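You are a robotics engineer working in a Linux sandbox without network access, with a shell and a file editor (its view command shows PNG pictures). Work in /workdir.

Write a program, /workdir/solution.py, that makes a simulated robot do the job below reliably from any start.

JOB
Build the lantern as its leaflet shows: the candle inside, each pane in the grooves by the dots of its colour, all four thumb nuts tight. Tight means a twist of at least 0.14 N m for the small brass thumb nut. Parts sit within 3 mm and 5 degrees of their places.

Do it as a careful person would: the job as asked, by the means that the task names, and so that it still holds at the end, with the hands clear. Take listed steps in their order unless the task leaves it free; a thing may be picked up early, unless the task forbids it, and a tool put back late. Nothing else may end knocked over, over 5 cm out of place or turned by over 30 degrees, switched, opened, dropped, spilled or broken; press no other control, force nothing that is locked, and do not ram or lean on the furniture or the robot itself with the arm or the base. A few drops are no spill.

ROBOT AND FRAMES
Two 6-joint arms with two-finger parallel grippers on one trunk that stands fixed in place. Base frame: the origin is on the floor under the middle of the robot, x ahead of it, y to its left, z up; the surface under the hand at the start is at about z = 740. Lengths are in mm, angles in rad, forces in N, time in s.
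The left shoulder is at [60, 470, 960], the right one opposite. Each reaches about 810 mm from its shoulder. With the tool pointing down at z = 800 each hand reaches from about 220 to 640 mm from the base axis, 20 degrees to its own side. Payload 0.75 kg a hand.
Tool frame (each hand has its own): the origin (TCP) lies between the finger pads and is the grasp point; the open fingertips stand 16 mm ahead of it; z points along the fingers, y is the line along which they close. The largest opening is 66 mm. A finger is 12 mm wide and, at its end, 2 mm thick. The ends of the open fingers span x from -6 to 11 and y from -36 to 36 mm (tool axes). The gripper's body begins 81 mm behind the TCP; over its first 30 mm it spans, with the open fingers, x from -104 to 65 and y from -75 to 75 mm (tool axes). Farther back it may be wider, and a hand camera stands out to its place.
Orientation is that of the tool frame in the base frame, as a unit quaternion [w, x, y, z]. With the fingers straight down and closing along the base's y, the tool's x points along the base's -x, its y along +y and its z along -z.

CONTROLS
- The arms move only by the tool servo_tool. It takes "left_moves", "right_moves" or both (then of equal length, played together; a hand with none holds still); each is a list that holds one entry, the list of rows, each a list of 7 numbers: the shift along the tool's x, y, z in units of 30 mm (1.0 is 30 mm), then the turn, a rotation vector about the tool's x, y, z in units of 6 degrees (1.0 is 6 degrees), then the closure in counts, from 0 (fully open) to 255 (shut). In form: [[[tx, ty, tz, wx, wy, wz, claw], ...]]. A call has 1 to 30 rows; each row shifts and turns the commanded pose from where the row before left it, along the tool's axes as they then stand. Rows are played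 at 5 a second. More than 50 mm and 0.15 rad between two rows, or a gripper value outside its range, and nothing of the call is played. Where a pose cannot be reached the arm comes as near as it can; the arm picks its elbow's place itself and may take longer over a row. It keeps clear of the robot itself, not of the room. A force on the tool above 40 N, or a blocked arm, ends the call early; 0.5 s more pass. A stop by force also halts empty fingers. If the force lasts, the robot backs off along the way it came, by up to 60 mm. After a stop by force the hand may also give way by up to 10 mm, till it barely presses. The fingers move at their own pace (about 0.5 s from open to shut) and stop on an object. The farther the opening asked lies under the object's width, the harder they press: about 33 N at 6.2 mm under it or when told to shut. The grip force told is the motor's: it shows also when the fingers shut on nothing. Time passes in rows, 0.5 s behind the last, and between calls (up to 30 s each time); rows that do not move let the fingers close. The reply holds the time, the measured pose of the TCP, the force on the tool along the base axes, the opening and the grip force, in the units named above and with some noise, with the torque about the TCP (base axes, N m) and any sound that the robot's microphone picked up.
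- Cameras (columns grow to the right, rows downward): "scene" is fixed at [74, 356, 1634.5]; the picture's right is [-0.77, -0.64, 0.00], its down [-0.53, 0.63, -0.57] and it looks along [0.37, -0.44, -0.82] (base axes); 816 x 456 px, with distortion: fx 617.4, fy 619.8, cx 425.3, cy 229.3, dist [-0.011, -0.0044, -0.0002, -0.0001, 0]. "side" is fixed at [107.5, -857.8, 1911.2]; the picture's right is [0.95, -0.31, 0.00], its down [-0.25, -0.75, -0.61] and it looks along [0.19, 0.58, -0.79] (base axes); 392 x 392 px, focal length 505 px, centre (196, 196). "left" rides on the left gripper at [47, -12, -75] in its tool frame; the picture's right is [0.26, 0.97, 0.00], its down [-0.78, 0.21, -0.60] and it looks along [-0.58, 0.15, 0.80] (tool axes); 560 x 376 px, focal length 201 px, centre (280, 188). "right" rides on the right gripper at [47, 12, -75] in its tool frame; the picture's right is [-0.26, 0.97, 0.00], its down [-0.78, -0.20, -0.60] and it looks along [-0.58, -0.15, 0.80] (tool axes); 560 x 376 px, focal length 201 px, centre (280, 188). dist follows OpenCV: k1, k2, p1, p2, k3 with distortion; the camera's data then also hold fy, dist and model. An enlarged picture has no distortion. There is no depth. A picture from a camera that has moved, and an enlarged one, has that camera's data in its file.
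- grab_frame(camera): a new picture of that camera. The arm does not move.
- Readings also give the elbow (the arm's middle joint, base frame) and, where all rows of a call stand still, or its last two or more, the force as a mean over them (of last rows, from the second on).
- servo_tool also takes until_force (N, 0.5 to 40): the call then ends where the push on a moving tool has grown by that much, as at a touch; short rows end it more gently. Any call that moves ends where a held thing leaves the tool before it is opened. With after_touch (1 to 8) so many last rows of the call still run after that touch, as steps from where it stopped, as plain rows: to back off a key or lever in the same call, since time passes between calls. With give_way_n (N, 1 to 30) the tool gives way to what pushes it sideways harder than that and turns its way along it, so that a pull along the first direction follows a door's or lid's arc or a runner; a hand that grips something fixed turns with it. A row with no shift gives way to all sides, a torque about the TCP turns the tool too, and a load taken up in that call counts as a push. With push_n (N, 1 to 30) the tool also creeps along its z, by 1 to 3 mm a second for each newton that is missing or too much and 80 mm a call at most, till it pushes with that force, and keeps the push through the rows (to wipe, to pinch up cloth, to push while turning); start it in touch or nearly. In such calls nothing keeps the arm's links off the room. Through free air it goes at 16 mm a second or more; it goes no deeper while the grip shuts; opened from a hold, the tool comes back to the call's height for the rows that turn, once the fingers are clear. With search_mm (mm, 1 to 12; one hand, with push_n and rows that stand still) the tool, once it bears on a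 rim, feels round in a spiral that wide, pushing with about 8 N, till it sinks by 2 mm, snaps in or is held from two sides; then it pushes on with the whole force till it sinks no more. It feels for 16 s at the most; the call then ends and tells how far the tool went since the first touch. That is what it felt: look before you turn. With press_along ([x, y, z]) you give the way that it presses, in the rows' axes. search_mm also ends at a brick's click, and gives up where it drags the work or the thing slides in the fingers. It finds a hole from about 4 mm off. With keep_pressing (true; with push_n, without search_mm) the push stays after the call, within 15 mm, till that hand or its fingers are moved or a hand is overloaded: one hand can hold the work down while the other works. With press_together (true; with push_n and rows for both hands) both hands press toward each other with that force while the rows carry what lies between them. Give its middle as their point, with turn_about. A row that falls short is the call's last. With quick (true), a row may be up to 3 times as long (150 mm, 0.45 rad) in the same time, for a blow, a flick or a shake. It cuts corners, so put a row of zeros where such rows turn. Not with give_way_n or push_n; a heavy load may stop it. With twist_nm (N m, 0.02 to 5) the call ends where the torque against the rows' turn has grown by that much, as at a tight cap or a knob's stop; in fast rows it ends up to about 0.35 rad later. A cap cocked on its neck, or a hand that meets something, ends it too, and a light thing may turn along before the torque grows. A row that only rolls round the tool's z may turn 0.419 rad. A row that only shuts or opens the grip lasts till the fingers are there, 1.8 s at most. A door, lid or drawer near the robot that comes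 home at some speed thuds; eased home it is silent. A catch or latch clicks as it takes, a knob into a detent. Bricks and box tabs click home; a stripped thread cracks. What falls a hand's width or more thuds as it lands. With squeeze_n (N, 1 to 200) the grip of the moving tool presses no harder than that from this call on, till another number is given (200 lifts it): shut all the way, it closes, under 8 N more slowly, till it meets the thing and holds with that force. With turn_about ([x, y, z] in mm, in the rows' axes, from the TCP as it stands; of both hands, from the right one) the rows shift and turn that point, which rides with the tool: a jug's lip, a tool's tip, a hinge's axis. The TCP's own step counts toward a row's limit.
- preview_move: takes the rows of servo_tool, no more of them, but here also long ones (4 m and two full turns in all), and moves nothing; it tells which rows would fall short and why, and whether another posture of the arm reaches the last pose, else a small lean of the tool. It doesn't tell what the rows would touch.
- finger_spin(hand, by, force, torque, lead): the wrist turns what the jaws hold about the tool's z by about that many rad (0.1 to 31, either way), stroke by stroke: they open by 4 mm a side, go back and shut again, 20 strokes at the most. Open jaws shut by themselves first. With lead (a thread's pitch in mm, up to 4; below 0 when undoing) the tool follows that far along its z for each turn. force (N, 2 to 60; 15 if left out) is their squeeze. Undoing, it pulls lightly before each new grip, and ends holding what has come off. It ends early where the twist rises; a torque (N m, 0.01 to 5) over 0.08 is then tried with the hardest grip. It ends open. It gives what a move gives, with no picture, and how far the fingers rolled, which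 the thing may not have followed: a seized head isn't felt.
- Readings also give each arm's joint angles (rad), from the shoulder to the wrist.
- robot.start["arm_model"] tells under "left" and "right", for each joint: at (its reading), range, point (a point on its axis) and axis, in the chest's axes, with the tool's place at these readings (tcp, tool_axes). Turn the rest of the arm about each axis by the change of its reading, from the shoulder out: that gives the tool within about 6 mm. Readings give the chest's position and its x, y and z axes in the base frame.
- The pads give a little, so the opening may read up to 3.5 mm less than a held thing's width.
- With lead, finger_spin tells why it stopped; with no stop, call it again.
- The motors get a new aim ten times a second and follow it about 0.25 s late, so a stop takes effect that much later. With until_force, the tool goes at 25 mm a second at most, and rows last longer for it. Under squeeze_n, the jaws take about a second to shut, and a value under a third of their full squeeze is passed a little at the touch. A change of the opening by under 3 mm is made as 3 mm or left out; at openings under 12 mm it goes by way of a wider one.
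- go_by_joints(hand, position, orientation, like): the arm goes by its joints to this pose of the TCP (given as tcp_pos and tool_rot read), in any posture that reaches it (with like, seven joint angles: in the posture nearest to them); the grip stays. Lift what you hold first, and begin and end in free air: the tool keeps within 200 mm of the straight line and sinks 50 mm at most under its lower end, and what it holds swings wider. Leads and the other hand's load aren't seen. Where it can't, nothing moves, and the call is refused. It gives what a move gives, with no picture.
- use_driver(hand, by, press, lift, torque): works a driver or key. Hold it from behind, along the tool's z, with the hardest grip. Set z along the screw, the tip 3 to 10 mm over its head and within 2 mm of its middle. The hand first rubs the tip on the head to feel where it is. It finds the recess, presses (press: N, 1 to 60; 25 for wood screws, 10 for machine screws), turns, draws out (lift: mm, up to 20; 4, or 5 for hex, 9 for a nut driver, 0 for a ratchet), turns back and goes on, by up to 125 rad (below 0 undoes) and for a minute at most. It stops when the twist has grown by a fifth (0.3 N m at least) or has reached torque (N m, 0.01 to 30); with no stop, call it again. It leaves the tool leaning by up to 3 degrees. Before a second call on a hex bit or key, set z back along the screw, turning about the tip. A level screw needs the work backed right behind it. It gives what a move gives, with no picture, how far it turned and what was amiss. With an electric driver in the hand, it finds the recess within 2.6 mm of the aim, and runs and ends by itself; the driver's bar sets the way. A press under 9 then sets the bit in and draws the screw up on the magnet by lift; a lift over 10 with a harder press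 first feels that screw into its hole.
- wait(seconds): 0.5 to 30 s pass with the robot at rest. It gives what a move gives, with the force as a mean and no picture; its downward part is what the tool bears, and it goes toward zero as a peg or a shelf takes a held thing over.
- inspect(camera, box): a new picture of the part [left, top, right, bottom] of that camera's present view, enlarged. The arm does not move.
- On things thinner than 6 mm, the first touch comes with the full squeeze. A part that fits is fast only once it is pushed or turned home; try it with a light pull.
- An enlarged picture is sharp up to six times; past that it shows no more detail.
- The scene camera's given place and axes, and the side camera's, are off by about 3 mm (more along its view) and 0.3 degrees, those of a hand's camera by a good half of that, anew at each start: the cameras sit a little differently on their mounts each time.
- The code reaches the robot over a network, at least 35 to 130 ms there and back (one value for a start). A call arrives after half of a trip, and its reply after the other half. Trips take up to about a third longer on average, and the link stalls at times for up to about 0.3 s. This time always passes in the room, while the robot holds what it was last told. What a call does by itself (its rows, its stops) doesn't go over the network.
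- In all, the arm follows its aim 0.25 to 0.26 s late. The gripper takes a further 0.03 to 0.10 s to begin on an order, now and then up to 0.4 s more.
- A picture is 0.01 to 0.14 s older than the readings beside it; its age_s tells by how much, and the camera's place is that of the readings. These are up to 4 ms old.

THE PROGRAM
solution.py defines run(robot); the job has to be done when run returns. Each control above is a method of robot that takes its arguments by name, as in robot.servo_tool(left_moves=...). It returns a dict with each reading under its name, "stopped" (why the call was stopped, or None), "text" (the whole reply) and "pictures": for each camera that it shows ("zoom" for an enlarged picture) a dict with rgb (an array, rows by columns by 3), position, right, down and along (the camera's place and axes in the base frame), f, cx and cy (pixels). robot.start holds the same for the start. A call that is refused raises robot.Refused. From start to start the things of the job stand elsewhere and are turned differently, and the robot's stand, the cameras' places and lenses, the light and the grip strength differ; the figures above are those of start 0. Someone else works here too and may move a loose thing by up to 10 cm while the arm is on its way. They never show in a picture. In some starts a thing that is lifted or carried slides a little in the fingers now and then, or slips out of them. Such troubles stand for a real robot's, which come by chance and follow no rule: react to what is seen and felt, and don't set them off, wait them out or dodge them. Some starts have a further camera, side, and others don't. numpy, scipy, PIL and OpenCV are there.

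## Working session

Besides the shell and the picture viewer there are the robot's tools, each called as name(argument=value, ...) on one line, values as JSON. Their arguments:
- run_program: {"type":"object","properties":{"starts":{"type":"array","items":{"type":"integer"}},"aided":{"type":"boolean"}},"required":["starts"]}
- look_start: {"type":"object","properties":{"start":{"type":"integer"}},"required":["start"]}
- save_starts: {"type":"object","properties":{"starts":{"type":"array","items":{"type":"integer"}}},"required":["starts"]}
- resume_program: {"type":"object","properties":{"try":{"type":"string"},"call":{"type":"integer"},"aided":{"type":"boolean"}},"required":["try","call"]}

Start 0 reads:
clock: 0.0
left_tcp_pos: [349.4, 53.4, 957.4]
left_tool_rot: [-0.005, 0.001, 1.0, 0.005]
left_ft_force: [0.6, -0.5, 0.6]
left_ft_torque: [-0.02, -0.02, 0.0]
left_gripper_width: 66.0
left_grip_force: 0.0
left_joint angles: [0.963, 0.565, 0.0, 1.086, 0.003, 1.506, 0.96]
left_elbow: [181.0, 296.8, 1181.2]
right_tcp_pos: [401.3, -288.9, 1034.9]
right_tool_rot: [-0.005, -0.001, 1.0, -0.003]
right_ft_force: [0.6, 0.8, 0.6]
right_ft_torque: [-0.04, 0.06, 0.0]
right_gripper_width: 66.0
right_grip_force: 0.0
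right_joint angles: [0.489, 0.099, 0.0, 1.531, 0.0, 1.522, 0.485]
right_elbow: [138.9, -428.0, 1252.9]
chest position: [0.1, 0.0, 960.0]
chest axes: [[1.0, 0.0, 0.0], [0.0, 1.0, 0.0], [0.0, 0.0, 1.0]]
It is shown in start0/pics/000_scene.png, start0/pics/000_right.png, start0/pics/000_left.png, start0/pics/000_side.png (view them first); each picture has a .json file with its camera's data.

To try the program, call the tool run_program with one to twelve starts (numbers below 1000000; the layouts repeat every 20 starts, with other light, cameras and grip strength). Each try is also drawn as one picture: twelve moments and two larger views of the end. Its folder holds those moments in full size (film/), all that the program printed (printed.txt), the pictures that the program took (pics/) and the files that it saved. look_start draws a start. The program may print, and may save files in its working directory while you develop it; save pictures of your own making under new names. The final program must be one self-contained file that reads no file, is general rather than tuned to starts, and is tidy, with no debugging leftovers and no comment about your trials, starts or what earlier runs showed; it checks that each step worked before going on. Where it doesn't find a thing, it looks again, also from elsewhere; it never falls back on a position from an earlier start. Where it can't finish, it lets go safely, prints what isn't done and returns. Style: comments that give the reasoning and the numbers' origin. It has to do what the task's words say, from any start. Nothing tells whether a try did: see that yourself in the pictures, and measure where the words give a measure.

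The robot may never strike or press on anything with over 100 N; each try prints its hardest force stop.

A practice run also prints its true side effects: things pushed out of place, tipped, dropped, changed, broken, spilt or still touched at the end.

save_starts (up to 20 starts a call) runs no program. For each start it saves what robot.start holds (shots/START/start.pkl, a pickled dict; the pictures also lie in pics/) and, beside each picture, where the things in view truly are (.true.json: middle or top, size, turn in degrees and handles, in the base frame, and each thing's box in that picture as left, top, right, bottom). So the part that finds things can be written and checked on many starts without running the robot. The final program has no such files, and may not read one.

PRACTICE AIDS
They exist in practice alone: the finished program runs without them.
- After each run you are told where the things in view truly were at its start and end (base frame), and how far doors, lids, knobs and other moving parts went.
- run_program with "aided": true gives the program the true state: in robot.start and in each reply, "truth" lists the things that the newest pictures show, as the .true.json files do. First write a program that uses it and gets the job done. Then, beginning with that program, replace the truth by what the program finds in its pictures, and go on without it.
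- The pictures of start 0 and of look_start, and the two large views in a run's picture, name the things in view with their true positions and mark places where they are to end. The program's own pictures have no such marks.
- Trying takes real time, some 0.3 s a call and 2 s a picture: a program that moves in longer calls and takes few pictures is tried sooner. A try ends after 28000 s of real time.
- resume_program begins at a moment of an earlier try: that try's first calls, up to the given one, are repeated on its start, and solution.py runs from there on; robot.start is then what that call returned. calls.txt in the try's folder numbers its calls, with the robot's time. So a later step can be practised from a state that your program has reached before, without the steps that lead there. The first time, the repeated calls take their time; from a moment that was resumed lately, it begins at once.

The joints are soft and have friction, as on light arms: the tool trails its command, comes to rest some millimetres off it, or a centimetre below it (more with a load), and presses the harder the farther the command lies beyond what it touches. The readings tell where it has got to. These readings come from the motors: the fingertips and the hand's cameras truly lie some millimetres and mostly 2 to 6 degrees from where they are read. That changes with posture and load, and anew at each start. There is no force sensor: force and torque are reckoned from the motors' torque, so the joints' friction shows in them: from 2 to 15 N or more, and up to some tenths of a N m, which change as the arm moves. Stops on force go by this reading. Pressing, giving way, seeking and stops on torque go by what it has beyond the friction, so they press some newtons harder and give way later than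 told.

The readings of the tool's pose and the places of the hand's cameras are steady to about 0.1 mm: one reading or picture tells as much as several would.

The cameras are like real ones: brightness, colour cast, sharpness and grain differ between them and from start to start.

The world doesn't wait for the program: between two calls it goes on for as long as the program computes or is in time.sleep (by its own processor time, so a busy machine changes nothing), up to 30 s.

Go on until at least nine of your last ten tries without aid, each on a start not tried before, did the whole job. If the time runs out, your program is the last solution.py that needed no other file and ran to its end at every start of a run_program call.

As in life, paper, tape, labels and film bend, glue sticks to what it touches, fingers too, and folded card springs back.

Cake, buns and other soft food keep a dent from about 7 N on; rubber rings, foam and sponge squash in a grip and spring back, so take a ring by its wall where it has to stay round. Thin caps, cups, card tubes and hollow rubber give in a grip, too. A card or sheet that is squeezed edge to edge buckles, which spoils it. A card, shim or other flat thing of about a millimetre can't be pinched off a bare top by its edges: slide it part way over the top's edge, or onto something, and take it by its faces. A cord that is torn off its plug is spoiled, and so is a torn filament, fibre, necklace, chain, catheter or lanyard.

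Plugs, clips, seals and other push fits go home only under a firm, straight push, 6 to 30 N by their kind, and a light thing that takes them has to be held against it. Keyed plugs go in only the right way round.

```bash
cd /workdir; ls -laR . | head -50; cat start0/pics/*.json; nproc; free -g; python3 -c "import cv2, scipy, numpy; print(cv2.__version__, scipy.__version__, numpy.__version__)"; pip list 2>/dev/null
```

```text
.:
total 16
drwxr-xr-x  4 agent agent 4096 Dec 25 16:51 .
drwxr-xr-x 22 root  root  4096 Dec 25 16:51 ..
drwxr-xr-x  2 agent agent 4096 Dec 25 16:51 pics
drwxr-xr-x  3 agent agent 4096 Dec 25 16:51 start0

./pics:
total 8
drwxr-xr-x 2 agent agent 4096 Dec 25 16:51 .
drwxr-xr-x 4 agent agent 4096 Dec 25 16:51 ..

./start0:
total 12
drwxr-xr-x 3 agent agent 4096 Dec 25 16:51 .
drwxr-xr-x 4 agent agent 4096 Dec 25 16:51 ..
drwxr-xr-x 2 agent agent 4096 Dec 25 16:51 pics

./start0/pics:
total 1492
drwxr-xr-x 2 agent agent   4096 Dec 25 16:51 .
drwxr-xr-x 3 agent agent   4096 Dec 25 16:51 ..
-rw-r--r-- 1 agent agent    194 Jan  1  1970 000_left.json
-rw-r--r-- 1 agent agent 318045 Jan  1  1970 000_left.png
-rw-r--r-- 1 agent agent    198 Jan  1  1970 000_right.json
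-rw-r--r-- 1 agent agent 316944 Jan  1  1970 000_right.png
-rw-r--r-- 1 agent agent    276 Jan  1  1970 000_scene.json
-rw-r--r-- 1 agent agent 603164 Jan  1  1970 000_scene.png
-rw-r--r-- 1 agent agent    195 Jan  1  1970 000_side.json
-rw-r--r-- 1 agent agent 256858 Jan  1  1970 000_side.png
{"position": [303.1, 40.5, 1033.6], "right": [-0.2549, 0.9669, 0.0136], "down": [0.782, 0.1979, 0.5911], "along": [0.5688, 0.1614, -0.8065], "f": 200.8, "cx": 280.0, "cy": 188.0, "age_s": 0.044}{"position": [354.2, -276.1, 1110.2], "right": [0.2535, 0.9673, -0.0075], "down": [0.782, -0.2004, 0.5903], "along": [0.5694, -0.1555, -0.8072], "f": 200.8, "cx": 280.0, "cy": 188.0, "age_s": 0.043}{"position": [74.0, 356.0, 1634.5], "right": [-0.7664, -0.6424, 0.0], "down": [-0.5285, 0.6305, -0.5685], "along": [0.3652, -0.4356, -0.8227], "f": 617.4, "cx": 425.3, "cy": 229.3, "fy": 619.8, "dist": [-0.011, -0.0044, -0.0002, -0.0001, 0], "model": "radial", "age_s": 0.064}{"position": [107.5, -857.8, 1911.2], "right": [0.9502, -0.3115, 0.0], "down": [-0.247, -0.7534, -0.6094], "along": [0.1898, 0.5791, -0.7929], "f": 504.7, "cx": 196.0, "cy": 196.0, "age_s": 0.07}2
               total        used        free      shared  buff/cache   available
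Mem:               3           0           3           0           0           3
Swap:              0           0           0
4.12.0 1.16.1 2.3.5
```

View /workdir/start0/pics/000_scene.png

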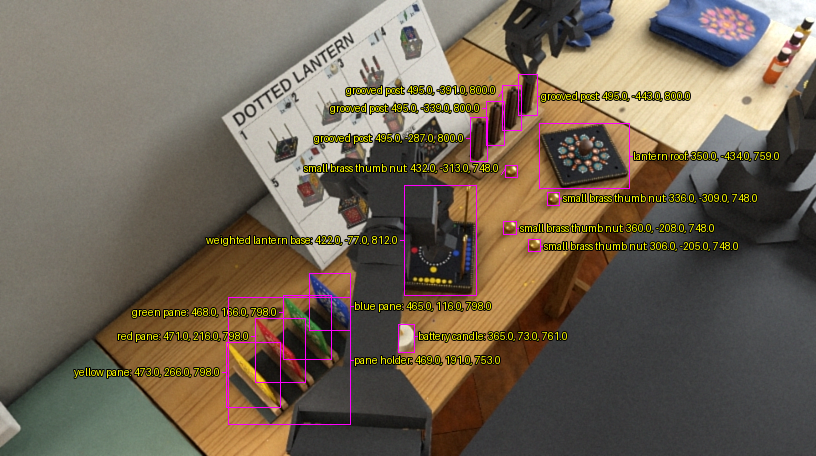

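View /workdir/start0/pics/000_right.png

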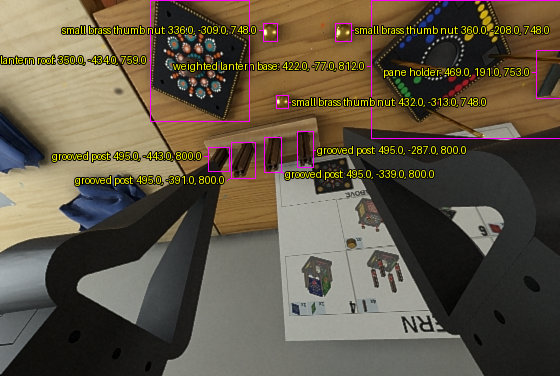

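View /workdir/start0/pics/000_left.png

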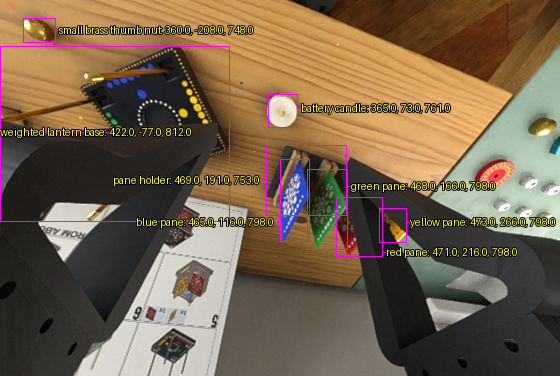

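View /workdir/start0/pics/000_side.png

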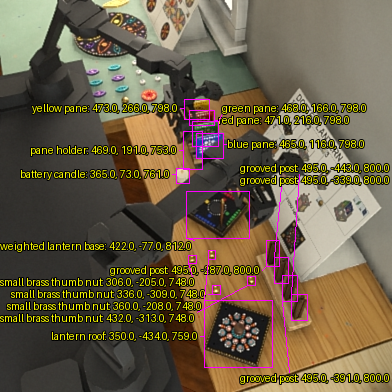

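save_starts(starts=[0,1,2,3,4,5,6,7,8,9,10,11,12,13,14,15,16,17,18,19])

```text
shots/0: start.pkl, pics/000_scene.true.json, pics/000_right.true.json, pics/000_left.true.json, pics/000_side.true.json
shots/1: start.pkl, pics/000_scene.true.json, pics/000_right.true.json, pics/000_left.true.json, pics/000_side.true.json
shots/2: start.pkl, pics/000_scene.true.json, pics/000_right.true.json, pics/000_left.true.json, pics/000_side.true.json
shots/3: start.pkl, pics/000_scene.true.json, pics/000_right.true.json, pics/000_left.true.json, pics/000_side.true.json
shots/4: start.pkl, pics/000_scene.true.json, pics/000_right.true.json, pics/000_left.true.json, pics/000_side.true.json
shots/5: start.pkl, pics/000_scene.true.json, pics/000_right.true.json, pics/000_left.true.json, pics/000_side.true.json
shots/6: start.pkl, pics/000_scene.true.json, pics/000_right.true.json, pics/000_left.true.json, pics/000_side.true.json
shots/7: start.pkl, pics/000_scene.true.json, pics/000_right.true.json, pics/000_left.true.json, pics/000_side.true.json
shots/8: start.pkl, pics/000_scene.true.json, pics/000_right.true.json, pics/000_left.true.json, pics/000_side.true.json
shots/9: start.pkl, pics/000_scene.true.json, pics/000_right.true.json, pics/000_left.true.json, pics/000_side.true.json
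shots/10: start.pkl, pics/000_scene.true.json, pics/000_right.true.json, pics/000_left.true.json, pics/000_side.true.json
shots/11: start.pkl, pics/000_scene.true.json, pics/000_right.true.json, pics/000_left.true.json, pics/000_side.true.json
shots/12: start.pkl, pics/000_scene.true.json, pics/000_right.true.json, pics/000_left.true.json, pics/000_side.true.json
shots/13: start.pkl, pics/000_scene.true.json, pics/000_right.true.json, pics/000_left.true.json, pics/000_side.true.json
shots/14: start.pkl, pics/000_scene.true.json, pics/000_right.true.json, pics/000_left.true.json, pics/000_side.true.json
shots/15: start.pkl, pics/000_scene.true.json, pics/000_right.true.json, pics/000_left.true.json, pics/000_side.true.json
shots/16: start.pkl, pics/000_scene.true.json, pics/000_right.true.json, pics/000_left.true.json, pics/000_side.true.json
shots/17: start.pkl, pics/000_scene.true.json, pics/000_right.true.json, pics/000_left.true.json, pics/000_side.true.json
shots/18: start.pkl, pics/000_scene.true.json, pics/000_right.true.json, pics/000_left.true.json, pics/000_side.true.json
shots/19: start.pkl, pics/000_scene.true.json, pics/000_right.true.json, pics/000_left.true.json, pics/000_side.true.json
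```

```bash
cd /workdir; ls shots/0/pics; cat shots/0/pics/000_scene.true.json; echo; python3 -c "
import pickle
d=pickle.load(open('shots/0/start.pkl','rb'))
for k,v in d.items():
    if k=='pictures':
        for c,p in v.items():
            print(c,{kk:(vv if kk!='rgb' else vv.shape) for kk,vv in p.items()})
    else: print(k,repr(v))
"
```

```text
000_left.json
000_left.png
000_left.true.json
000_right.json
000_right.png
000_right.true.json
000_scene.json
000_scene.png
000_scene.true.json
000_side.json
000_side.png
000_side.true.json
{"time_s": 0.0, "things": [{"name": "weighted lantern base", "centre": [422.0, -77.0, 812.0], "size": [132.0, 132.0, 144.0], "yaw": 125.0, "tilt": 0, "foot_top_z": [740.0, 884.0], "box": [404, 185, 476, 295]}, {"name": "grooved post", "centre": [495.0, -287.0, 800.0], "size": [18.0, 18.0, 108.0], "yaw": -90.0, "tilt": 0, "foot_top_z": [746.0, 854.0], "box": [470, 117, 487, 161]}, {"name": "grooved post", "centre": [495.0, -339.0, 800.0], "size": [18.0, 18.0, 108.0], "yaw": -90.0, "tilt": 0, "foot_top_z": [746.0, 854.0], "box": [486, 101, 504, 145]}, {"name": "grooved post", "centre": [495.0, -391.0, 800.0], "size": [18.0, 18.0, 108.0], "yaw": -90.0, "tilt": 0, "foot_top_z": [746.0, 854.0], "box": [502, 85, 521, 130]}, {"name": "grooved post", "centre": [495.0, -443.0, 800.0], "size": [18.0, 18.0, 108.0], "yaw": -90.0, "tilt": 0, "foot_top_z": [746.0, 854.0], "box": [518, 74, 537, 115]}, {"name": "red pane", "centre": [471.0, 216.0, 798.0], "size": [82.0, 3.0, 103.0], "yaw": -3.0, "tilt": 0, "foot_top_z": [746.0, 849.0], "box": [255, 318, 305, 382]}, {"name": "yellow pane", "centre": [473.0, 266.0, 798.0], "size": [82.0, 3.0, 103.0], "yaw": -3.0, "tilt": 0, "foot_top_z": [746.0, 849.0], "box": [226, 342, 280, 407]}, {"name": "blue pane",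 "centre": [465.0, 116.0, 798.0], "size": [82.0, 3.0, 103.0], "yaw": -3.0, "tilt": 0, "foot_top_z": [746.0, 849.0], "box": [309, 273, 350, 330]}, {"name": "green pane", "centre": [468.0, 166.0, 798.0], "size": [82.0, 3.0, 103.0], "yaw": -3.0, "tilt": 0, "foot_top_z": [746.0, 849.0], "box": [283, 295, 331, 359]}, {"name": "battery candle", "centre": [365.0, 73.0, 761.0], "size": [38.0, 38.0, 42.0], "yaw": 22.0, "tilt": 0, "foot_top_z": [740.0, 782.0], "box": [398, 324, 414, 352]}, {"name": "lantern roof", "centre": [350.0, -434.0, 759.0], "size": [132.0, 132.0, 38.0], "yaw": -38.0, "tilt": 0, "foot_top_z": [740.0, 778.0], "box": [539, 123, 629, 188]}, {"name": "small brass thumb nut", "centre": [306.0, -205.0, 748.0], "size": [20.0, 20.0, 16.0], "yaw": -163.0, "tilt": 0, "foot_top_z": [740.0, 756.0], "box": [528, 239, 540, 251]}, {"name": "small brass thumb nut", "centre": [336.0, -309.0, 748.0], "size": [20.0, 20.0, 16.0], "yaw": -97.0, "tilt": 0, "foot_top_z": [740.0, 756.0], "box": [547, 192, 559, 205]}, {"name": "small brass thumb nut", "centre": [360.0, -208.0, 748.0], "size": [20.0, 20.0, 16.0], "yaw": 38.0, "tilt": 0, "foot_top_z": [740.0, 756.0], "box": [503, 221, 516, 234]}, {"name": "small brass thumb nut", "centre": [432.0, -313.0, 748.0], "size": [20.0, 20.0, 16.0], "yaw": 133.0, "tilt": 0, "foot_top_z": [740.0, 756.0], "box": [505, 165, 517, 177]}, {"name": "pane holder", "centre": [469.0, 191.0, 753.0], "size": [200.0, 100.0, 26.0], "yaw": -93.0, "tilt": 0, "foot_top_z": [740.0, 766.0], "box": [228, 297, 350, 424]}]}
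stopped None
text 'clock: 0.0\nleft_tcp_pos: [349.4, 53.4, 957.4]\nleft_tool_rot: [-0.005, 0.001, 1.0, 0.005]\nleft_ft_force: [0.6, -0.5, 0.6]\nleft_ft_torque: [-0.02, -0.02, 0.0]\nleft_gripper_width: 66.0\nleft_grip_force: 0.0\nleft_joint angles: [0.963, 0.565, 0.0, 1.086, 0.003, 1.506, 0.96]\nleft_elbow: [181.0, 296.8, 1181.2]\nright_tcp_pos: [401.3, -288.9, 1034.9]\nright_tool_rot: [-0.005, -0.001, 1.0, -0.003]\nright_ft_force: [0.6, 0.8, 0.6]\nright_ft_torque: [-0.04, 0.06, 0.0]\nright_gripper_width: 66.0\nright_grip_force: 0.0\nright_joint angles: [0.489, 0.099, 0.0, 1.531, 0.0, 1.522, 0.485]\nright_elbow: [138.9, -428.0, 1252.9]\nchest position: [0.1, 0.0, 960.0]\nchest axes: [[1.0, 0.0, 0.0], [0.0, 1.0, 0.0], [0.0, 0.0, 1.0]]'
clock 0.0
left_tcp_pos [349.4, 53.4, 957.4]
left_tool_rot [-0.005, 0.001, 1.0, 0.005]
left_ft_force [0.6, -0.5, 0.6]
left_ft_torque [-0.02, -0.02, 0.0]
left_gripper_width 66.0
left_grip_force 0.0
left_joint angles [0.963, 0.565, 0.0, 1.086, 0.003, 1.506, 0.96]
left_elbow [181.0, 296.8, 1181.2]
right_tcp_pos [401.3, -288.9, 1034.9]
right_tool_rot [-0.005, -0.001, 1.0, -0.003]
right_ft_force [0.6, 0.8, 0.6]
right_ft_torque [-0.04, 0.06, 0.0]
right_gripper_width 66.0
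right_grip_force 0.0
right_joint angles [0.489, 0.099, 0.0, 1.531, 0.0, 1.522, 0.485]
right_elbow [138.9, -428.0, 1252.9]
chest position [0.1, 0.0, 960.0]
chest axes [[1.0, 0.0, 0.0], [0.0, 1.0, 0.0], [0.0, 0.0, 1.0]]
scene {'position': array([  74. ,  356. , 1634.5]), 'right': array([-0.7664, -0.6424,  0.    ]), 'down': array([-0.5285,  0.6305, -0.5685]), 'along': array([ 0.3652, -0.4356, -0.8227]), 'f': 617.4, 'cx': 425.3, 'cy': 229.3, 'fy': 619.8, 'dist': array([-0.011 , -0.0044, -0.0002, -0.0001,  0.    ]), 'model': 'radial', 'age_s': 0.064, 'rgb': (456, 816, 3)}
right {'position': array([ 354.2, -276.1, 1110.2]), 'right': array([ 0.2535,  0.9673, -0.0075]), 'down': array([ 0.782 , -0.2004,  0.5903]), 'along': array([ 0.5694, -0.1555, -0.8072]), 'f': 200.8, 'cx': 280.0, 'cy': 188.0, 'age_s': 0.043, 'rgb': (376, 560, 3)}
left {'position': array([ 303.1,   40.5, 1033.6]), 'right': array([-0.2549,  0.9669,  0.0136]), 'down': array([0.782 , 0.1979, 0.5911]), 'along': array([ 0.5688,  0.1614, -0.8065]), 'f': 200.8, 'cx': 280.0, 'cy': 188.0, 'age_s': 0.044, 'rgb': (376, 560, 3)}
side {'position': array([ 107.5, -857.8, 1911.2]), 'right': array([ 0.9502, -0.3115,  0.    ]), 'down': array([-0.247 , -0.7534, -0.6094]), 'along': array([ 0.1898,  0.5791, -0.7929]), 'f': 504.7, 'cx': 196.0, 'cy': 196.0, 'age_s': 0.07, 'rgb': (392, 392, 3)}
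arm_model {'left': {'at': [0.96255, 0.56618, 0.0, 1.08525, 0.00297, 1.50587, 0.96011], 'range': [[-3.05433, 3.05433], [-1.81514, 1.22173], [0.0, 0.0], [0.03491, 3.10669], [-3.05433, 3.05433], [-1.8326, 2.19911], [-3.05433, 3.05433]], 'point': [[60.0, 470.0, -48.0], [60.0, 470.0, 0.0], [60.0, 470.0, 0.0], [180.7, 296.7, 221.2], [294.6, 133.1, 205.1], [351.5, 51.3, 197.1], [350.3, 52.5, 92.4]], 'axis': [[0.0, 0.0, -1.0], [0.8207, 0.5714, 0.0], [0.0, 0.0, 0.0], [0.8207, 0.5714, 0.0], [-0.5695, 0.818, 0.0805], [0.8205, 0.5716, -0.0029], [0.0114, -0.0112, 0.9999]], 'slides': [False, False, False, False, False, False, False], 'tcp': [349.3, 53.5, -2.6], 'tool_axes': [[-0.9999, 0.0015, 0.0106], [0.0016, 0.9999, 0.0112], [-0.0106, 0.0112, -0.9999]]}, 'right': {'at': [0.48782, 0.10001, 0.0, 1.53118, 0.00017, 1.52263, 0.48485], 'range': [[-3.05433, 3.05433], [-1.81514, 1.22173], [0.0, 0.0], [0.03491, 3.10669], [-3.05433, 3.05433], [-1.8326, 2.19911], [-3.05433, 3.05433]], 'point': [[60.0, -470.0, -48.1], [60.0, -470.0, 0.0], [60.0, -470.0, 0.0], [138.8, -428.2, 292.6], [315.1, -334.6, 280.5], [403.3, -287.8, 274.4], [402.2, -288.4, 169.7]], 'axis': [[0.0, 0.0, 1.0], [-0.4688, 0.8833, 0.0], [0.0, 0.0, 0.0], [-0.4688, 0.8833, 0.0], [0.8817, 0.4679, -0.0604], [-0.4687, 0.8833, 0.0002], [-0.0109, -0.0056, -0.9999]], 'slides': [False, False, False, False, False, False, False], 'tcp': [401.2, -288.9, 74.7], 'tool_axes': [[-0.9999, -0.0022, 0.0101], [-0.0022, 1.0, -0.0055], [-0.0101, -0.0056, -0.9999]]}}
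```

View /workdir/shots/0/pics/000_scene.png

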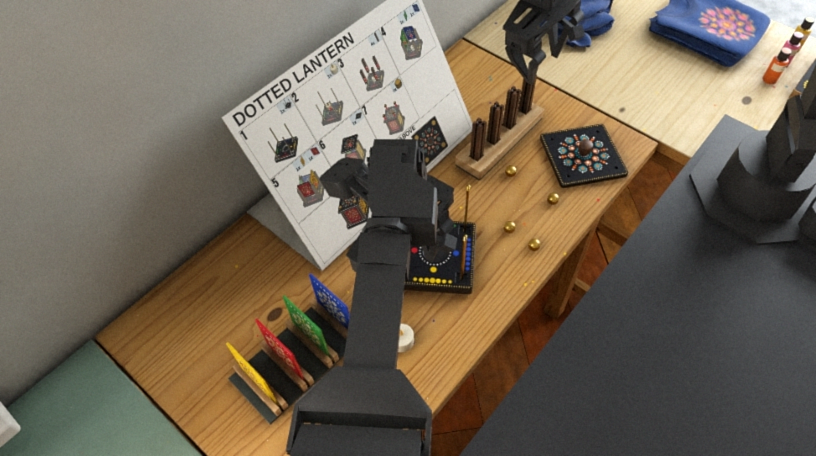

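```bash
cd /workdir; mkdir -p v; cat > tab.py <<'E'
import pickle, json, numpy as np, cv2
ims=[]
for s in range(20):
    d=pickle.load(open(f'shots/{s}/start.pkl','rb'))
    th={}
    for c in d['pictures']:
        for t in json.load(open(f'shots/{s}/pics/000_{c}.true.json'))['things']:
            th[(t['name'],tuple(t['centre']))]=t
    print('---',s, 'L',d['left_tcp_pos'],'R',d['right_tcp_pos'],'cam',d['pictures']['scene']['position'],d['pictures']['scene']['rgb'].shape,d['pictures']['scene']['f'],d['pictures']['left']['rgb'].shape, d['pictures']['left']['f'],d['pictures']['right']['f'],d['chest position'], d['arm_model']['left']['point'][1], list(d['pictures']))
    print('; '.join(f"{k[0].replace('small brass thumb ','').replace('grooved ','').replace('weighted lantern ','')} {[int(x) for x in t['centre']]} {t['yaw']:.0f}" + (f" {t['size']}" if ('base' in k[0] or 'holder' in k[0]) else '') for k,t in sorted(th.items())))
    im=cv2.resize(d['pictures']['scene']['rgb'][:,:,::-1],(816,456)).copy()
    cv2.putText(im,str(s),(10,30),0,1,(0,0,255),2)
    ims.append(im)
for k in range(0,20,4):
    cv2.imwrite(f'v/m{k}.png',np.vstack([np.hstack(ims[k:k+2]),np.hstack(ims[k+2:k+4])]))
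E
python3 tab.py
```

```text
--- 0 L [349.4, 53.4, 957.4] R [401.3, -288.9, 1034.9] cam [  74.   356.  1634.5] (456, 816, 3) 617.4 (376, 560, 3) 200.8 200.8 [0.1, 0.0, 960.0] [60.0, 470.0, 0.0] ['scene', 'right', 'left', 'side']
battery candle [365, 73, 761] 22; blue pane [465, 116, 798] -3; green pane [468, 166, 798] -3; post [495, -443, 800] -90; post [495, -391, 800] -90; post [495, -339, 800] -90; post [495, -287, 800] -90; lantern roof [350, -434, 759] -38; pane holder [469, 191, 753] -93 [200.0, 100.0, 26.0]; red pane [471, 216, 798] -3; nut [306, -205, 748] -163; nut [336, -309, 748] -97; nut [360, -208, 748] 38; nut [432, -313, 748] 133; base [422, -77, 812] 125 [132.0, 132.0, 144.0]; yellow pane [473, 266, 798] -3
--- 1 L [346.5, 72.9, 1040.4] R [456.9, -381.0, 1020.2] cam [-127.4  463.5 1357. ] (456, 816, 3) 617.4 (376, 560, 3) 200.8 200.8 [0.0, 0.1, 960.1] [60.0, 470.0, 0.0] ['scene', 'right', 'left', 'side']
battery candle [314, 123, 761] 143; blue pane [449, 53, 798] -11; green pane [459, 102, 798] -11; post [483, -428, 800] -95; post [488, -376, 800] -95; post [492, -325, 800] -95; post [496, -273, 800] -95; lantern roof [361, -377, 759] -97; post holder [490, -350, 753] -95 [210.0, 60.0, 26.0]; red pane [469, 151, 798] -11; nut [291, -261, 748] -75; nut [316, -184, 748] 84; nut [368, -256, 748] 103; nut [458, -189, 748] 111; base [374, -73, 812] 81 [132.0, 132.0, 144.0]; yellow pane [479, 200, 798] -11
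--- 2 L [364.1, 206.1, 1008.7] R [345.0, -78.5, 1021.1] cam [ 562.8 -684.7 1507.6] (456, 816, 3) 422.0 (376, 560, 3) 200.8 200.8 [-0.1, -0.0, 959.9] [60.0, 470.0, 0.0] ['scene', 'right', 'left', 'side']
battery candle [328, 290, 761] 37; blue pane [475, 196, 798] 3; green pane [472, 246, 798] 3; post [495, -293, 800] -90; post [495, -241, 800] -90; post [495, -189, 800] -90; post [495, -137, 800] -90; lantern roof [345, -354, 759] 29; pane holder [471, 271, 753] -87 [200.0, 100.0, 26.0]; red pane [470, 296, 798] 3; nut [309, -119, 748] -40; nut [323, -27, 748] -149; nut [356, -124, 748] -133; nut [486, -61, 748] 91; base [430, 69, 812] 100 [132.0, 132.0, 144.0]; yellow pane [467, 346, 798] 3
--- 3 L [366.1, 202.3, 1029.2] R [327.6, -134.7, 1009.9] cam [-210.   490.5 1426.4] (456, 816, 3) 617.4 (376, 560, 3) 200.8 200.8 [0.2, 0.2, 960.2] [60.0, 470.0, 0.0] ['scene', 'right', 'left', 'side']
battery candle [332, 139, 761] -103; blue pane [379, 207, 798] -5; green pane [384, 256, 798] -5; post [495, -343, 800] -90; post [495, -291, 800] -90; post [495, -239, 800] -90; post [495, -187, 800] -90; lantern roof [361, -348, 759] -64; pane holder [386, 281, 753] -95 [200.0, 100.0, 26.0]; red pane [388, 306, 798] -5; nut [320, -35, 748] -38; nut [375, -220, 748] 83; nut [387, -80, 748] 14; nut [508, -124, 748] -59; base [451, 57, 812] -87 [132.0, 132.0, 144.0]; yellow pane [393, 356, 798] -5
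--- 4 L [363.9, 206.2, 997.1] R [420.3, -762.6, 994.2] cam [ 429.1 -947.4 1640.4] (456, 816, 3) 605.0 (376, 560, 3) 200.8 200.8 [-0.2, -0.1, 959.9] [60.0, 470.0, 0.0] ['scene', 'right', 'left', 'side']
battery candle [367, 95, 761] -20; blue pane [487, 225, 798] 24; folded blue t-shirt [385, -835, 771] -89; green pane [467, 271, 798] 24; post [546, -341, 800] -92; post [547, -289, 800] -92; post [549, -237, 800] -92; post [550, -185, 800] -92; lantern roof [417, -299, 759] -95; red pane [446, 316, 798] 24; nut [348, -85, 748] 133; nut [378, 36, 748] -151; nut [468, -72, 748] -39; nut [545, -125, 748] 177; base [493, 48, 812] -83 [132.0, 132.0, 144.0]; yellow pane [426, 362, 798] 24
--- 5 L [343.6, 87.7, 1036.3] R [353.4, -288.4, 1044.8] cam [  85.6 -813.2 1417.5] (456, 816, 3) 588.5 (376, 560, 3) 200.8 200.8 [0.2, 0.0, 959.8] [60.0, 470.0, 0.0] ['scene', 'right', 'left', 'side']
battery candle [385, 40, 761] 106; blue pane [513, 76, 798] 12; green pane [503, 125, 798] 12; post [532, -357, 800] -86; post [536, -408, 800] -86; post [540, -460, 800] -86; post [544, -512, 800] -86; lantern roof [397, -457, 759] -85; pane holder [497, 149, 753] -78 [200.0, 100.0, 26.0]; red pane [492, 174, 798] 12; nut [368, -288, 748] -172; nut [478, -230, 748] 169; nut [525, -233, 748] 176; nut [569, -270, 748] 93; base [456, -96, 812] 19 [132.0, 132.0, 144.0]; yellow pane [481, 222, 798] 12
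--- 6 L [332.9, 120.2, 1035.1] R [314.2, -163.1, 1077.4] cam [  76.5 -788.2 1459.3] (456, 816, 3) 534.8 (376, 560, 3) 200.8 200.8 [-0.1, -0.1, 960.0] [60.0, 470.0, 0.0] ['scene', 'right', 'left', 'side']
battery candle [321, 133, 761] 59; blue pane [422, 145, 798] -22; green pane [441, 191, 798] -22; post [488, -239, 800] -89; post [489, -291, 800] -89; post [490, -395, 800] -89; post [490, -343, 800] -89; lantern roof [342, -427, 759] 103; pane holder [450, 215, 753] -112 [200.0, 100.0, 26.0]; red pane [459, 238, 798] -22; nut [295, -170, 748] -29; nut [309, -295, 748] -93; nut [396, -227, 748] -52; nut [466, -179, 748] 19; base [390, -27, 812] 52 [132.0, 132.0, 144.0]; yellow pane [478, 284, 798] -22
--- 7 L [336.3, 111.1, 1031.2] R [337.9, -105.7, 1027.8] cam [ 128.7 -794.9 1338.4] (456, 816, 3) 561.8 (376, 560, 3) 200.8 200.8 [0.1, 0.0, 959.9] [60.0, 470.0, 0.0] ['scene', 'right', 'left', 'side']
battery candle [361, 187, 761] 63; blue pane [519, 130, 798] 0; green pane [519, 180, 798] 0; post [532, -413, 800] -90; post [532, -361, 800] -90; post [532, -309, 800] -90; post [532, -257, 800] -90; lantern roof [404, -319, 759] -79; pane holder [519, 205, 753] -90 [200.0, 100.0, 26.0]; red pane [519, 230, 798] 0; nut [350, -73, 748] -89; nut [434, -147, 748] 149; nut [484, -169, 748] -165; nut [542, -169, 748] 80; base [477, -7, 812] -119 [132.0, 132.0, 144.0]; yellow pane [519, 280, 798] 0
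--- 8 L [275.4, 91.6, 1056.6] R [319.5, -154.2, 1037.9] cam [ 592.2 -538.5 1599.2] (456, 816, 3) 424.4 (376, 560, 3) 200.8 200.8 [-0.0, -0.1, 959.9] [60.0, 470.0, 0.0] ['scene', 'right', 'left', 'side']
battery candle [358, -15, 761] -57; blue pane [472, 175, 798] -16; green pane [486, 223, 798] -16; post [537, -232, 800] -85; post [541, -284, 800] -85; post [545, -336, 800] -85; post [550, -388, 800] -85; lantern roof [414, -301, 759] -87; post holder [543, -310, 753] -85 [210.0, 60.0, 26.0]; red pane [501, 271, 798] -16; nut [393, -116, 748] -72; nut [395, -178, 748] 89; nut [467, -119, 748] -17; nut [555, -161, 748] 105; base [484, 17, 812] -95 [132.0, 132.0, 144.0]; yellow pane [515, 319, 798] -16
--- 9 L [342.7, 90.1, 1037.6] R [373.1, -189.5, 1024.7] cam [ 606.3 -619.9 1516.4] (456, 816, 3) 433.9 (376, 560, 3) 200.8 200.8 [-0.0, -0.0, 960.0] [60.0, 470.0, 0.0] ['scene', 'right', 'left', 'side']
battery candle [335, 25, 761] 75; blue pane [477, 178, 798] 18; green pane [462, 225, 798] 18; post [482, -233, 800] -89; post [483, -285, 800] -89; post [484, -337, 800] -89; post [485, -389, 800] -89; lantern roof [354, -342, 759] -16; post holder [484, -311, 753] -89 [210.0, 60.0, 26.0]; red pane [446, 273, 798] 18; nut [337, -172, 748] 23; nut [353, -119, 748] -53; nut [397, 40, 748] 39; nut [425, -217, 748] -171; base [455, -91, 812] -87 [132.0, 132.0, 144.0]; yellow pane [431, 320, 798] 18
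--- 10 L [326.2, 137.3, 1020.8] R [448.7, -272.6, 987.3] cam [ 613.   628.8 1408.2] (456, 816, 3) 562.6 (376, 560, 3) 200.8 200.8 [-0.1, -0.0, 960.0] [60.0, 470.0, 0.0] ['scene', 'right', 'left', 'side']
battery candle [312, -1, 761] -16; blue pane [423, 186, 798] 16; green pane [410, 234, 798] 16; post [500, -337, 800] -91; post [501, -285, 800] -91; post [501, -233, 800] -91; post [502, -181, 800] -91; lantern roof [370, -322, 759] 85; post holder [501, -259, 753] -91 [210.0, 60.0, 26.0]; red pane [396, 282, 798] 16; nut [324, -91, 748] 121; nut [344, -155, 748] 86; nut [411, -220, 748] 125; nut [460, -108, 748] -160; base [460, 10, 812] -90 [132.0, 132.0, 144.0]; yellow pane [383, 330, 798] 16
--- 11 L [353.0, 29.7, 984.0] R [296.6, -360.6, 1019.5] cam [ 109.1  270.8 1631.5] (456, 816, 3) 438.8 (376, 560, 3) 200.8 200.8 [0.2, 0.1, 959.9] [60.0, 470.0, 0.0] ['scene', 'right', 'left', 'side']
battery candle [314, -27, 761] 140; blue pane [462, 25, 798] 16; green pane [448, 73, 798] 16; post [485, -372, 800] -87; post [488, -424, 800] -87; post [491, -476, 800] -87; post [494, -528, 800] -87; lantern roof [332, -504, 759] -85; pane holder [442, 97, 753] -74 [200.0, 100.0, 26.0]; red pane [435, 121, 798] 16; nut [297, -398, 748] 132; nut [316, -188, 748] -57; nut [372, -271, 748] -33; nut [484, -287, 748] 120; base [444, -164, 812] 170 [132.0, 132.0, 144.0]; yellow pane [422, 169, 798] 16
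--- 12 L [350.9, 44.6, 957.1] R [343.8, -238.4, 1062.4] cam [ 496.7 -683.  1532.3] (456, 816, 3) 423.6 (376, 560, 3) 200.8 200.8 [-0.2, 0.2, 960.1] [60.0, 470.0, 0.0] ['scene', 'right', 'left', 'side']
battery candle [326, -45, 761] -59; blue pane [401, 88, 798] -7; green pane [407, 137, 798] -7; post [495, -421, 800] -92; post [496, -369, 800] -92; post [498, -318, 800] -92; post [500, -266, 800] -92; lantern roof [368, -395, 759] -93; pane holder [410, 162, 753] -97 [200.0, 100.0, 26.0]; red pane [414, 187, 798] -7; nut [277, -218, 748] 121; nut [313, -280, 748] -44; nut [340, -146, 748] 99; nut [393, -223, 748] 81; base [462, -113, 812] 84 [132.0, 132.0, 144.0]; yellow pane [420, 236, 798] -7
--- 13 L [365.6, 203.8, 1028.6] R [332.9, -119.3, 1033.3] cam [ 388.8 -734.2 1432.5] (456, 816, 3) 453.4 (376, 560, 3) 200.8 200.8 [0.1, -0.0, 960.0] [60.0, 470.0, 0.0] ['scene', 'right', 'left', 'side']
battery candle [360, 189, 761] -51; blue pane [532, 217, 798] 0; green pane [531, 267, 798] 0; post [511, -189, 800] -80; post [520, -240, 800] -80; post [529, -291, 800] -80; post [539, -342, 800] -80; lantern roof [390, -310, 759] -92; pane holder [531, 292, 753] -90 [200.0, 100.0, 26.0]; red pane [531, 317, 798] 0; nut [341, -22, 748] -4; nut [398, -138, 748] 52; nut [440, -60, 748] 62; nut [554, -89, 748] 77; base [451, 62, 812] 104 [132.0, 132.0, 144.0]; yellow pane [531, 367, 798] 0
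--- 14 L [392.3, 217.5, 1017.7] R [334.7, -707.3, 1004.7] cam [ -21.  -714.5 1653.6] (456, 816, 3) 516.9 (376, 560, 3) 200.8 200.8 [0.2, -0.1, 960.0] [60.0, 470.0, 0.0] ['scene', 'right', 'left', 'side']
battery candle [406, 197, 761] 76; blue pane [538, 164, 798] 15; green pane [525, 213, 798] 15; post [559, -132, 800] -78; post [570, -183, 800] -78; post [580, -234, 800] -78; post [591, -285, 800] -78; lantern roof [437, -306, 759] 3; orange fabric paint [260, -770, 779] -90; red pane [512, 261, 798] 15; nut [374, -78, 748] -35; nut [402, -144, 748] -97; nut [414, -208, 748] 72; nut [477, -142, 748] -134; base [494, -14, 812] -92 [132.0, 132.0, 144.0]; yellow pane [499, 309, 798] 15
--- 15 L [435.2, 250.3, 999.8] R [349.4, -55.9, 1001.8] cam [ 187.8  721.9 1359.8] (456, 816, 3) 617.4 (376, 560, 3) 200.8 200.8 [-0.3, 0.1, 960.1] [60.0, 470.0, 0.0] ['scene', 'right', 'left', 'side']
battery candle [272, 169, 761] -111; blue pane [415, 185, 798] 4; green pane [412, 235, 798] 4; post [421, -244, 800] -95; post [426, -192, 800] -95; post [431, -140, 800] -95; post [436, -88, 800] -95; lantern roof [293, -267, 759] 13; pane holder [410, 260, 753] -86 [200.0, 100.0, 26.0]; red pane [409, 285, 798] 4; nut [247, 57, 748] 174; nut [271, -54, 748] -123; nut [319, -134, 748] 167; nut [327, -78, 748] 106; base [358, 54, 812] 96 [132.0, 132.0, 144.0]; yellow pane [405, 335, 798] 4
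--- 16 L [387.0, 629.3, 1042.2] R [398.4, -319.7, 1057.0] cam [ 131.4  114.3 1979.1] (456, 816, 3) 617.4 (376, 560, 3) 200.8 200.8 [0.1, -0.1, 960.0] [60.0, 470.0, 0.0] ['scene', 'right', 'left', 'side']
battery candle [411, 26, 761] -134; blue pane [553, -30, 798] 8; green pane [546, 19, 798] 8; post [597, -423, 800] -90; post [597, -371, 800] -90; post [597, -319, 800] -90; post [597, -267, 800] -90; lantern roof [459, -516, 759] -10; red pane [538, 69, 798] 8; nut [422, -331, 748] 15; nut [465, -288, 748] 127; nut [525, -344, 748] 104; nut [585, -165, 748] 73; small teal petal [384, 589, 745] -92; base [476, -162, 812] -94 [132.0, 132.0, 144.0]; yellow pane [531, 118, 798] 8
--- 17 L [336.8, 109.5, 1051.4] R [375.8, -183.0, 1003.9] cam [ 598.7 -976.8 1634.9] (456, 816, 3) 617.4 (376, 560, 3) 200.8 200.8 [-0.2, 0.1, 960.0] [60.0, 470.0, 0.0] ['scene', 'right', 'left', 'side']
battery candle [369, 154, 761] 80; blue pane [518, 131, 798] 11; green pane [508, 180, 798] 11; post [515, -217, 800] -83; post [521, -269, 800] -83; post [528, -321, 800] -83; post [534, -372, 800] -83; lantern roof [385, -315, 759] 15; post holder [525, -295, 753] -83 [210.0, 60.0, 26.0]; red pane [499, 229, 798] 11; nut [387, -114, 748] 84; nut [401, -197, 748] -151; nut [406, -16, 748] 3; nut [530, -125, 748] 127; base [512, -11, 812] -92 [132.0, 132.0, 144.0]; yellow pane [489, 279, 798] 11
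--- 18 L [335.8, 112.9, 986.7] R [276.0, -89.6, 1062.8] cam [ 627.8  556.  1476.4] (456, 816, 3) 481.7 (376, 560, 3) 200.8 200.8 [-0.1, -0.2, 960.0] [60.0, 470.0, 0.0] ['scene', 'right', 'left', 'side']
battery candle [319, 121, 761] 97; blue pane [459, 170, 798] -6; green pane [464, 219, 798] -6; post [494, -347, 800] -93; post [496, -295, 800] -93; post [499, -243, 800] -93; post [501, -191, 800] -93; lantern roof [346, -300, 759] -159; pane holder [466, 244, 753] -96 [200.0, 100.0, 26.0]; red pane [469, 269, 798] -6; nut [294, -71, 748] -118; nut [334, -181, 748] 83; nut [364, -79, 748] 13; nut [481, -90, 748] -176; base [440, 32, 812] -90 [132.0, 132.0, 144.0]; yellow pane [474, 319, 798] -6
--- 19 L [269.7, 106.9, 1075.5] R [273.9, -95.8, 1074.7] cam [ 460.3  866.9 1768.1] (456, 816, 3) 617.4 (376, 560, 3) 200.8 200.8 [0.1, -0.1, 959.8] [60.0, 470.0, 0.0] ['scene', 'right', 'left', 'side']
battery candle [295, 209, 761] -165; blue pane [442, 201, 798] 12; green pane [431, 250, 798] 12; post [495, -343, 800] -90; post [495, -291, 800] -90; post [495, -239, 800] -90; post [495, -187, 800] -90; lantern roof [379, -335, 759] -87; pane holder [426, 274, 753] -78 [200.0, 100.0, 26.0]; red pane [421, 299, 798] 12; nut [326, -131, 748] 74; nut [335, -199, 748] 154; nut [407, -78, 748] -166; nut [435, -182, 748] -41; base [383, 38, 812] -29 [132.0, 132.0, 144.0]; yellow pane [410, 347, 798] 12
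```

View /workdir/v/m0.png

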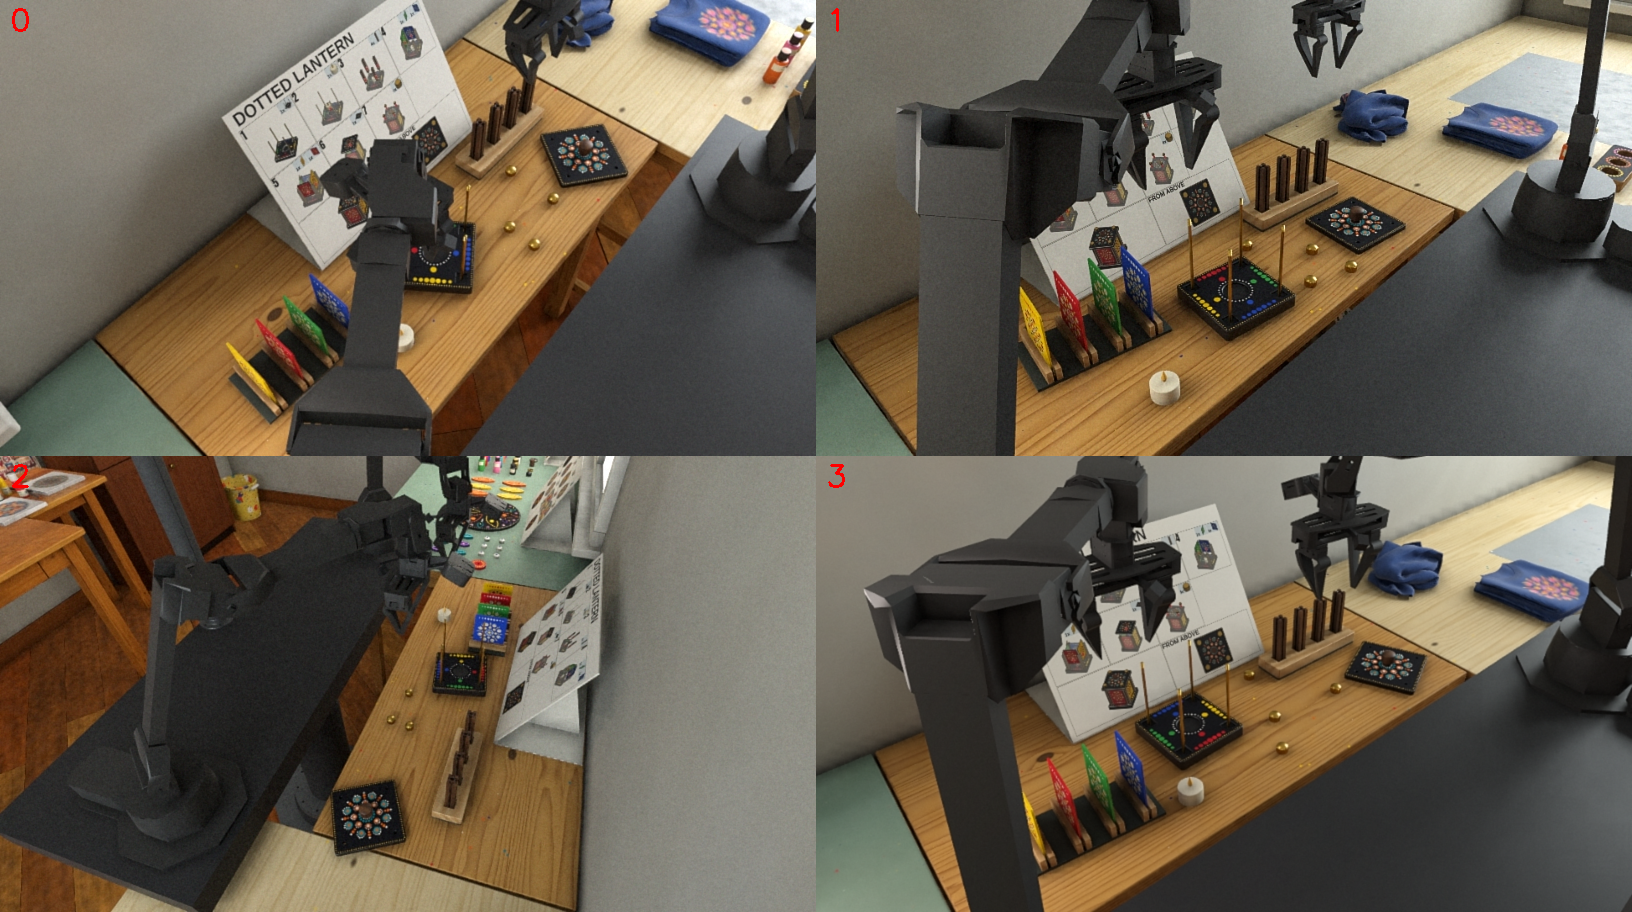

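View /workdir/v/m4.png

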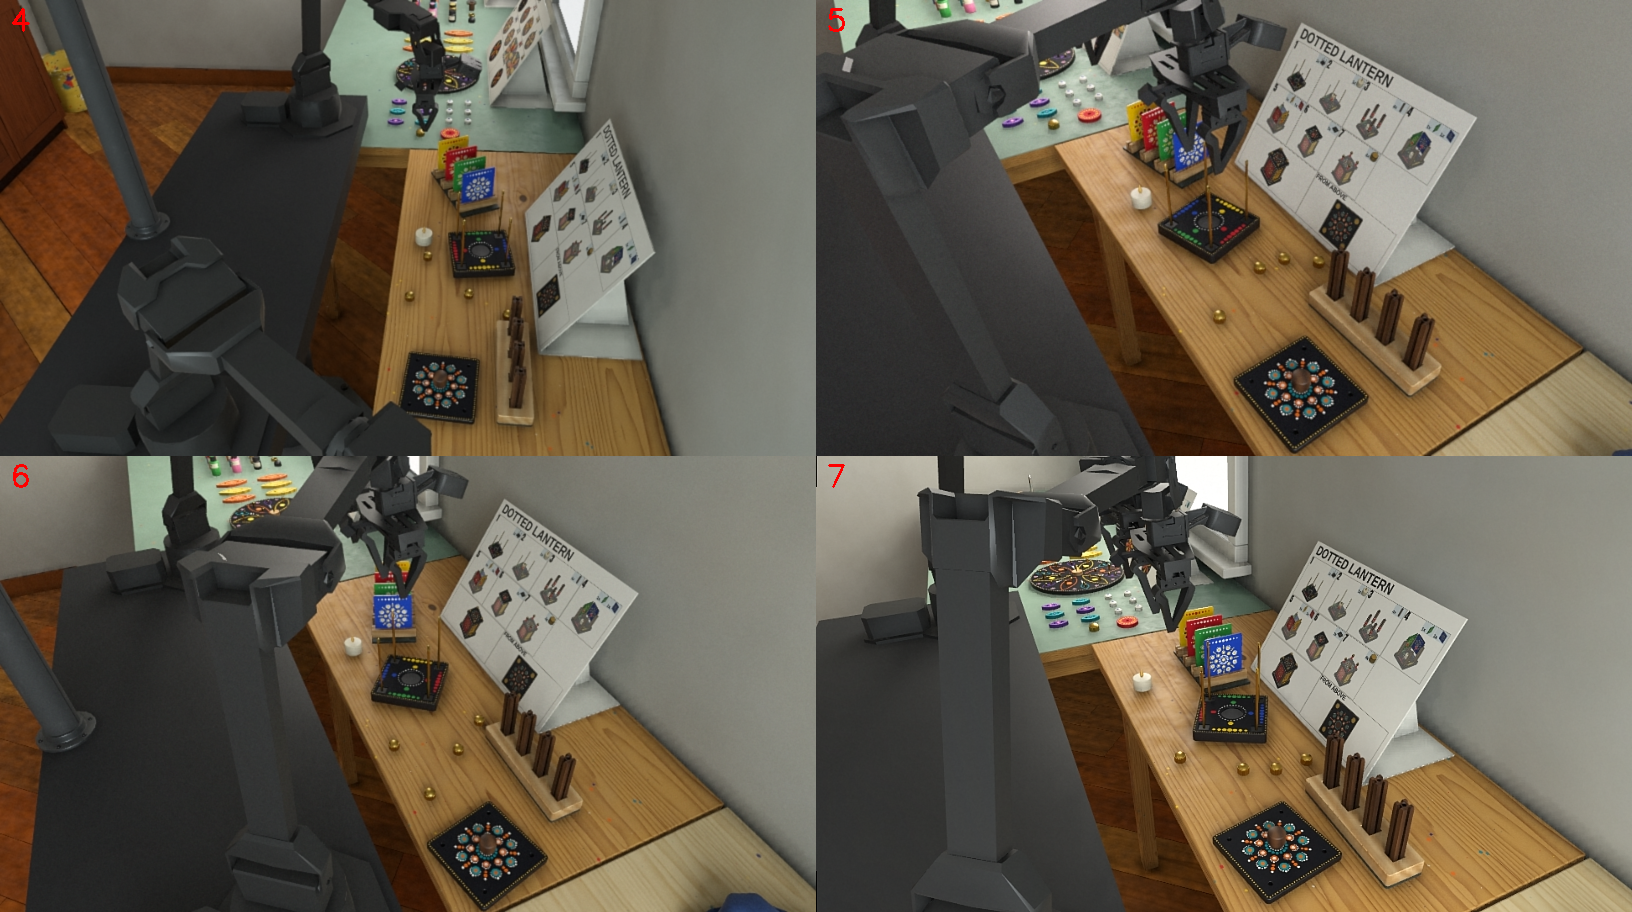

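```bash
cd /workdir; cat > solution.py <<'E'
import numpy as np, cv2
def run(robot):
    def z(name, cam, box):
        r = robot.inspect(camera=cam, box=box)
        p = r['pictures']['zoom']
        print(name, {k:(v if k!='rgb' else v.shape) for k,v in p.items()})
        print(r['text'])
    z('leaf','scene',[430,20,670,280])
    z('leaf1','scene',[450,40,570,140])
    z('leaf2','scene',[540,90,660,190])
    z('leaf3','scene',[430,100,550,200])
    z('leaf4','scene',[480,170,600,270])
    z('base','scene',[325,150,460,270])
    z('posts','scene',[480,240,630,400])
    z('roof','scene',[410,330,560,455])
    z('panes','scene',[300,90,420,215])
    z('nuts','scene',[390,240,520,330])
E
```

```text
(no output)
```

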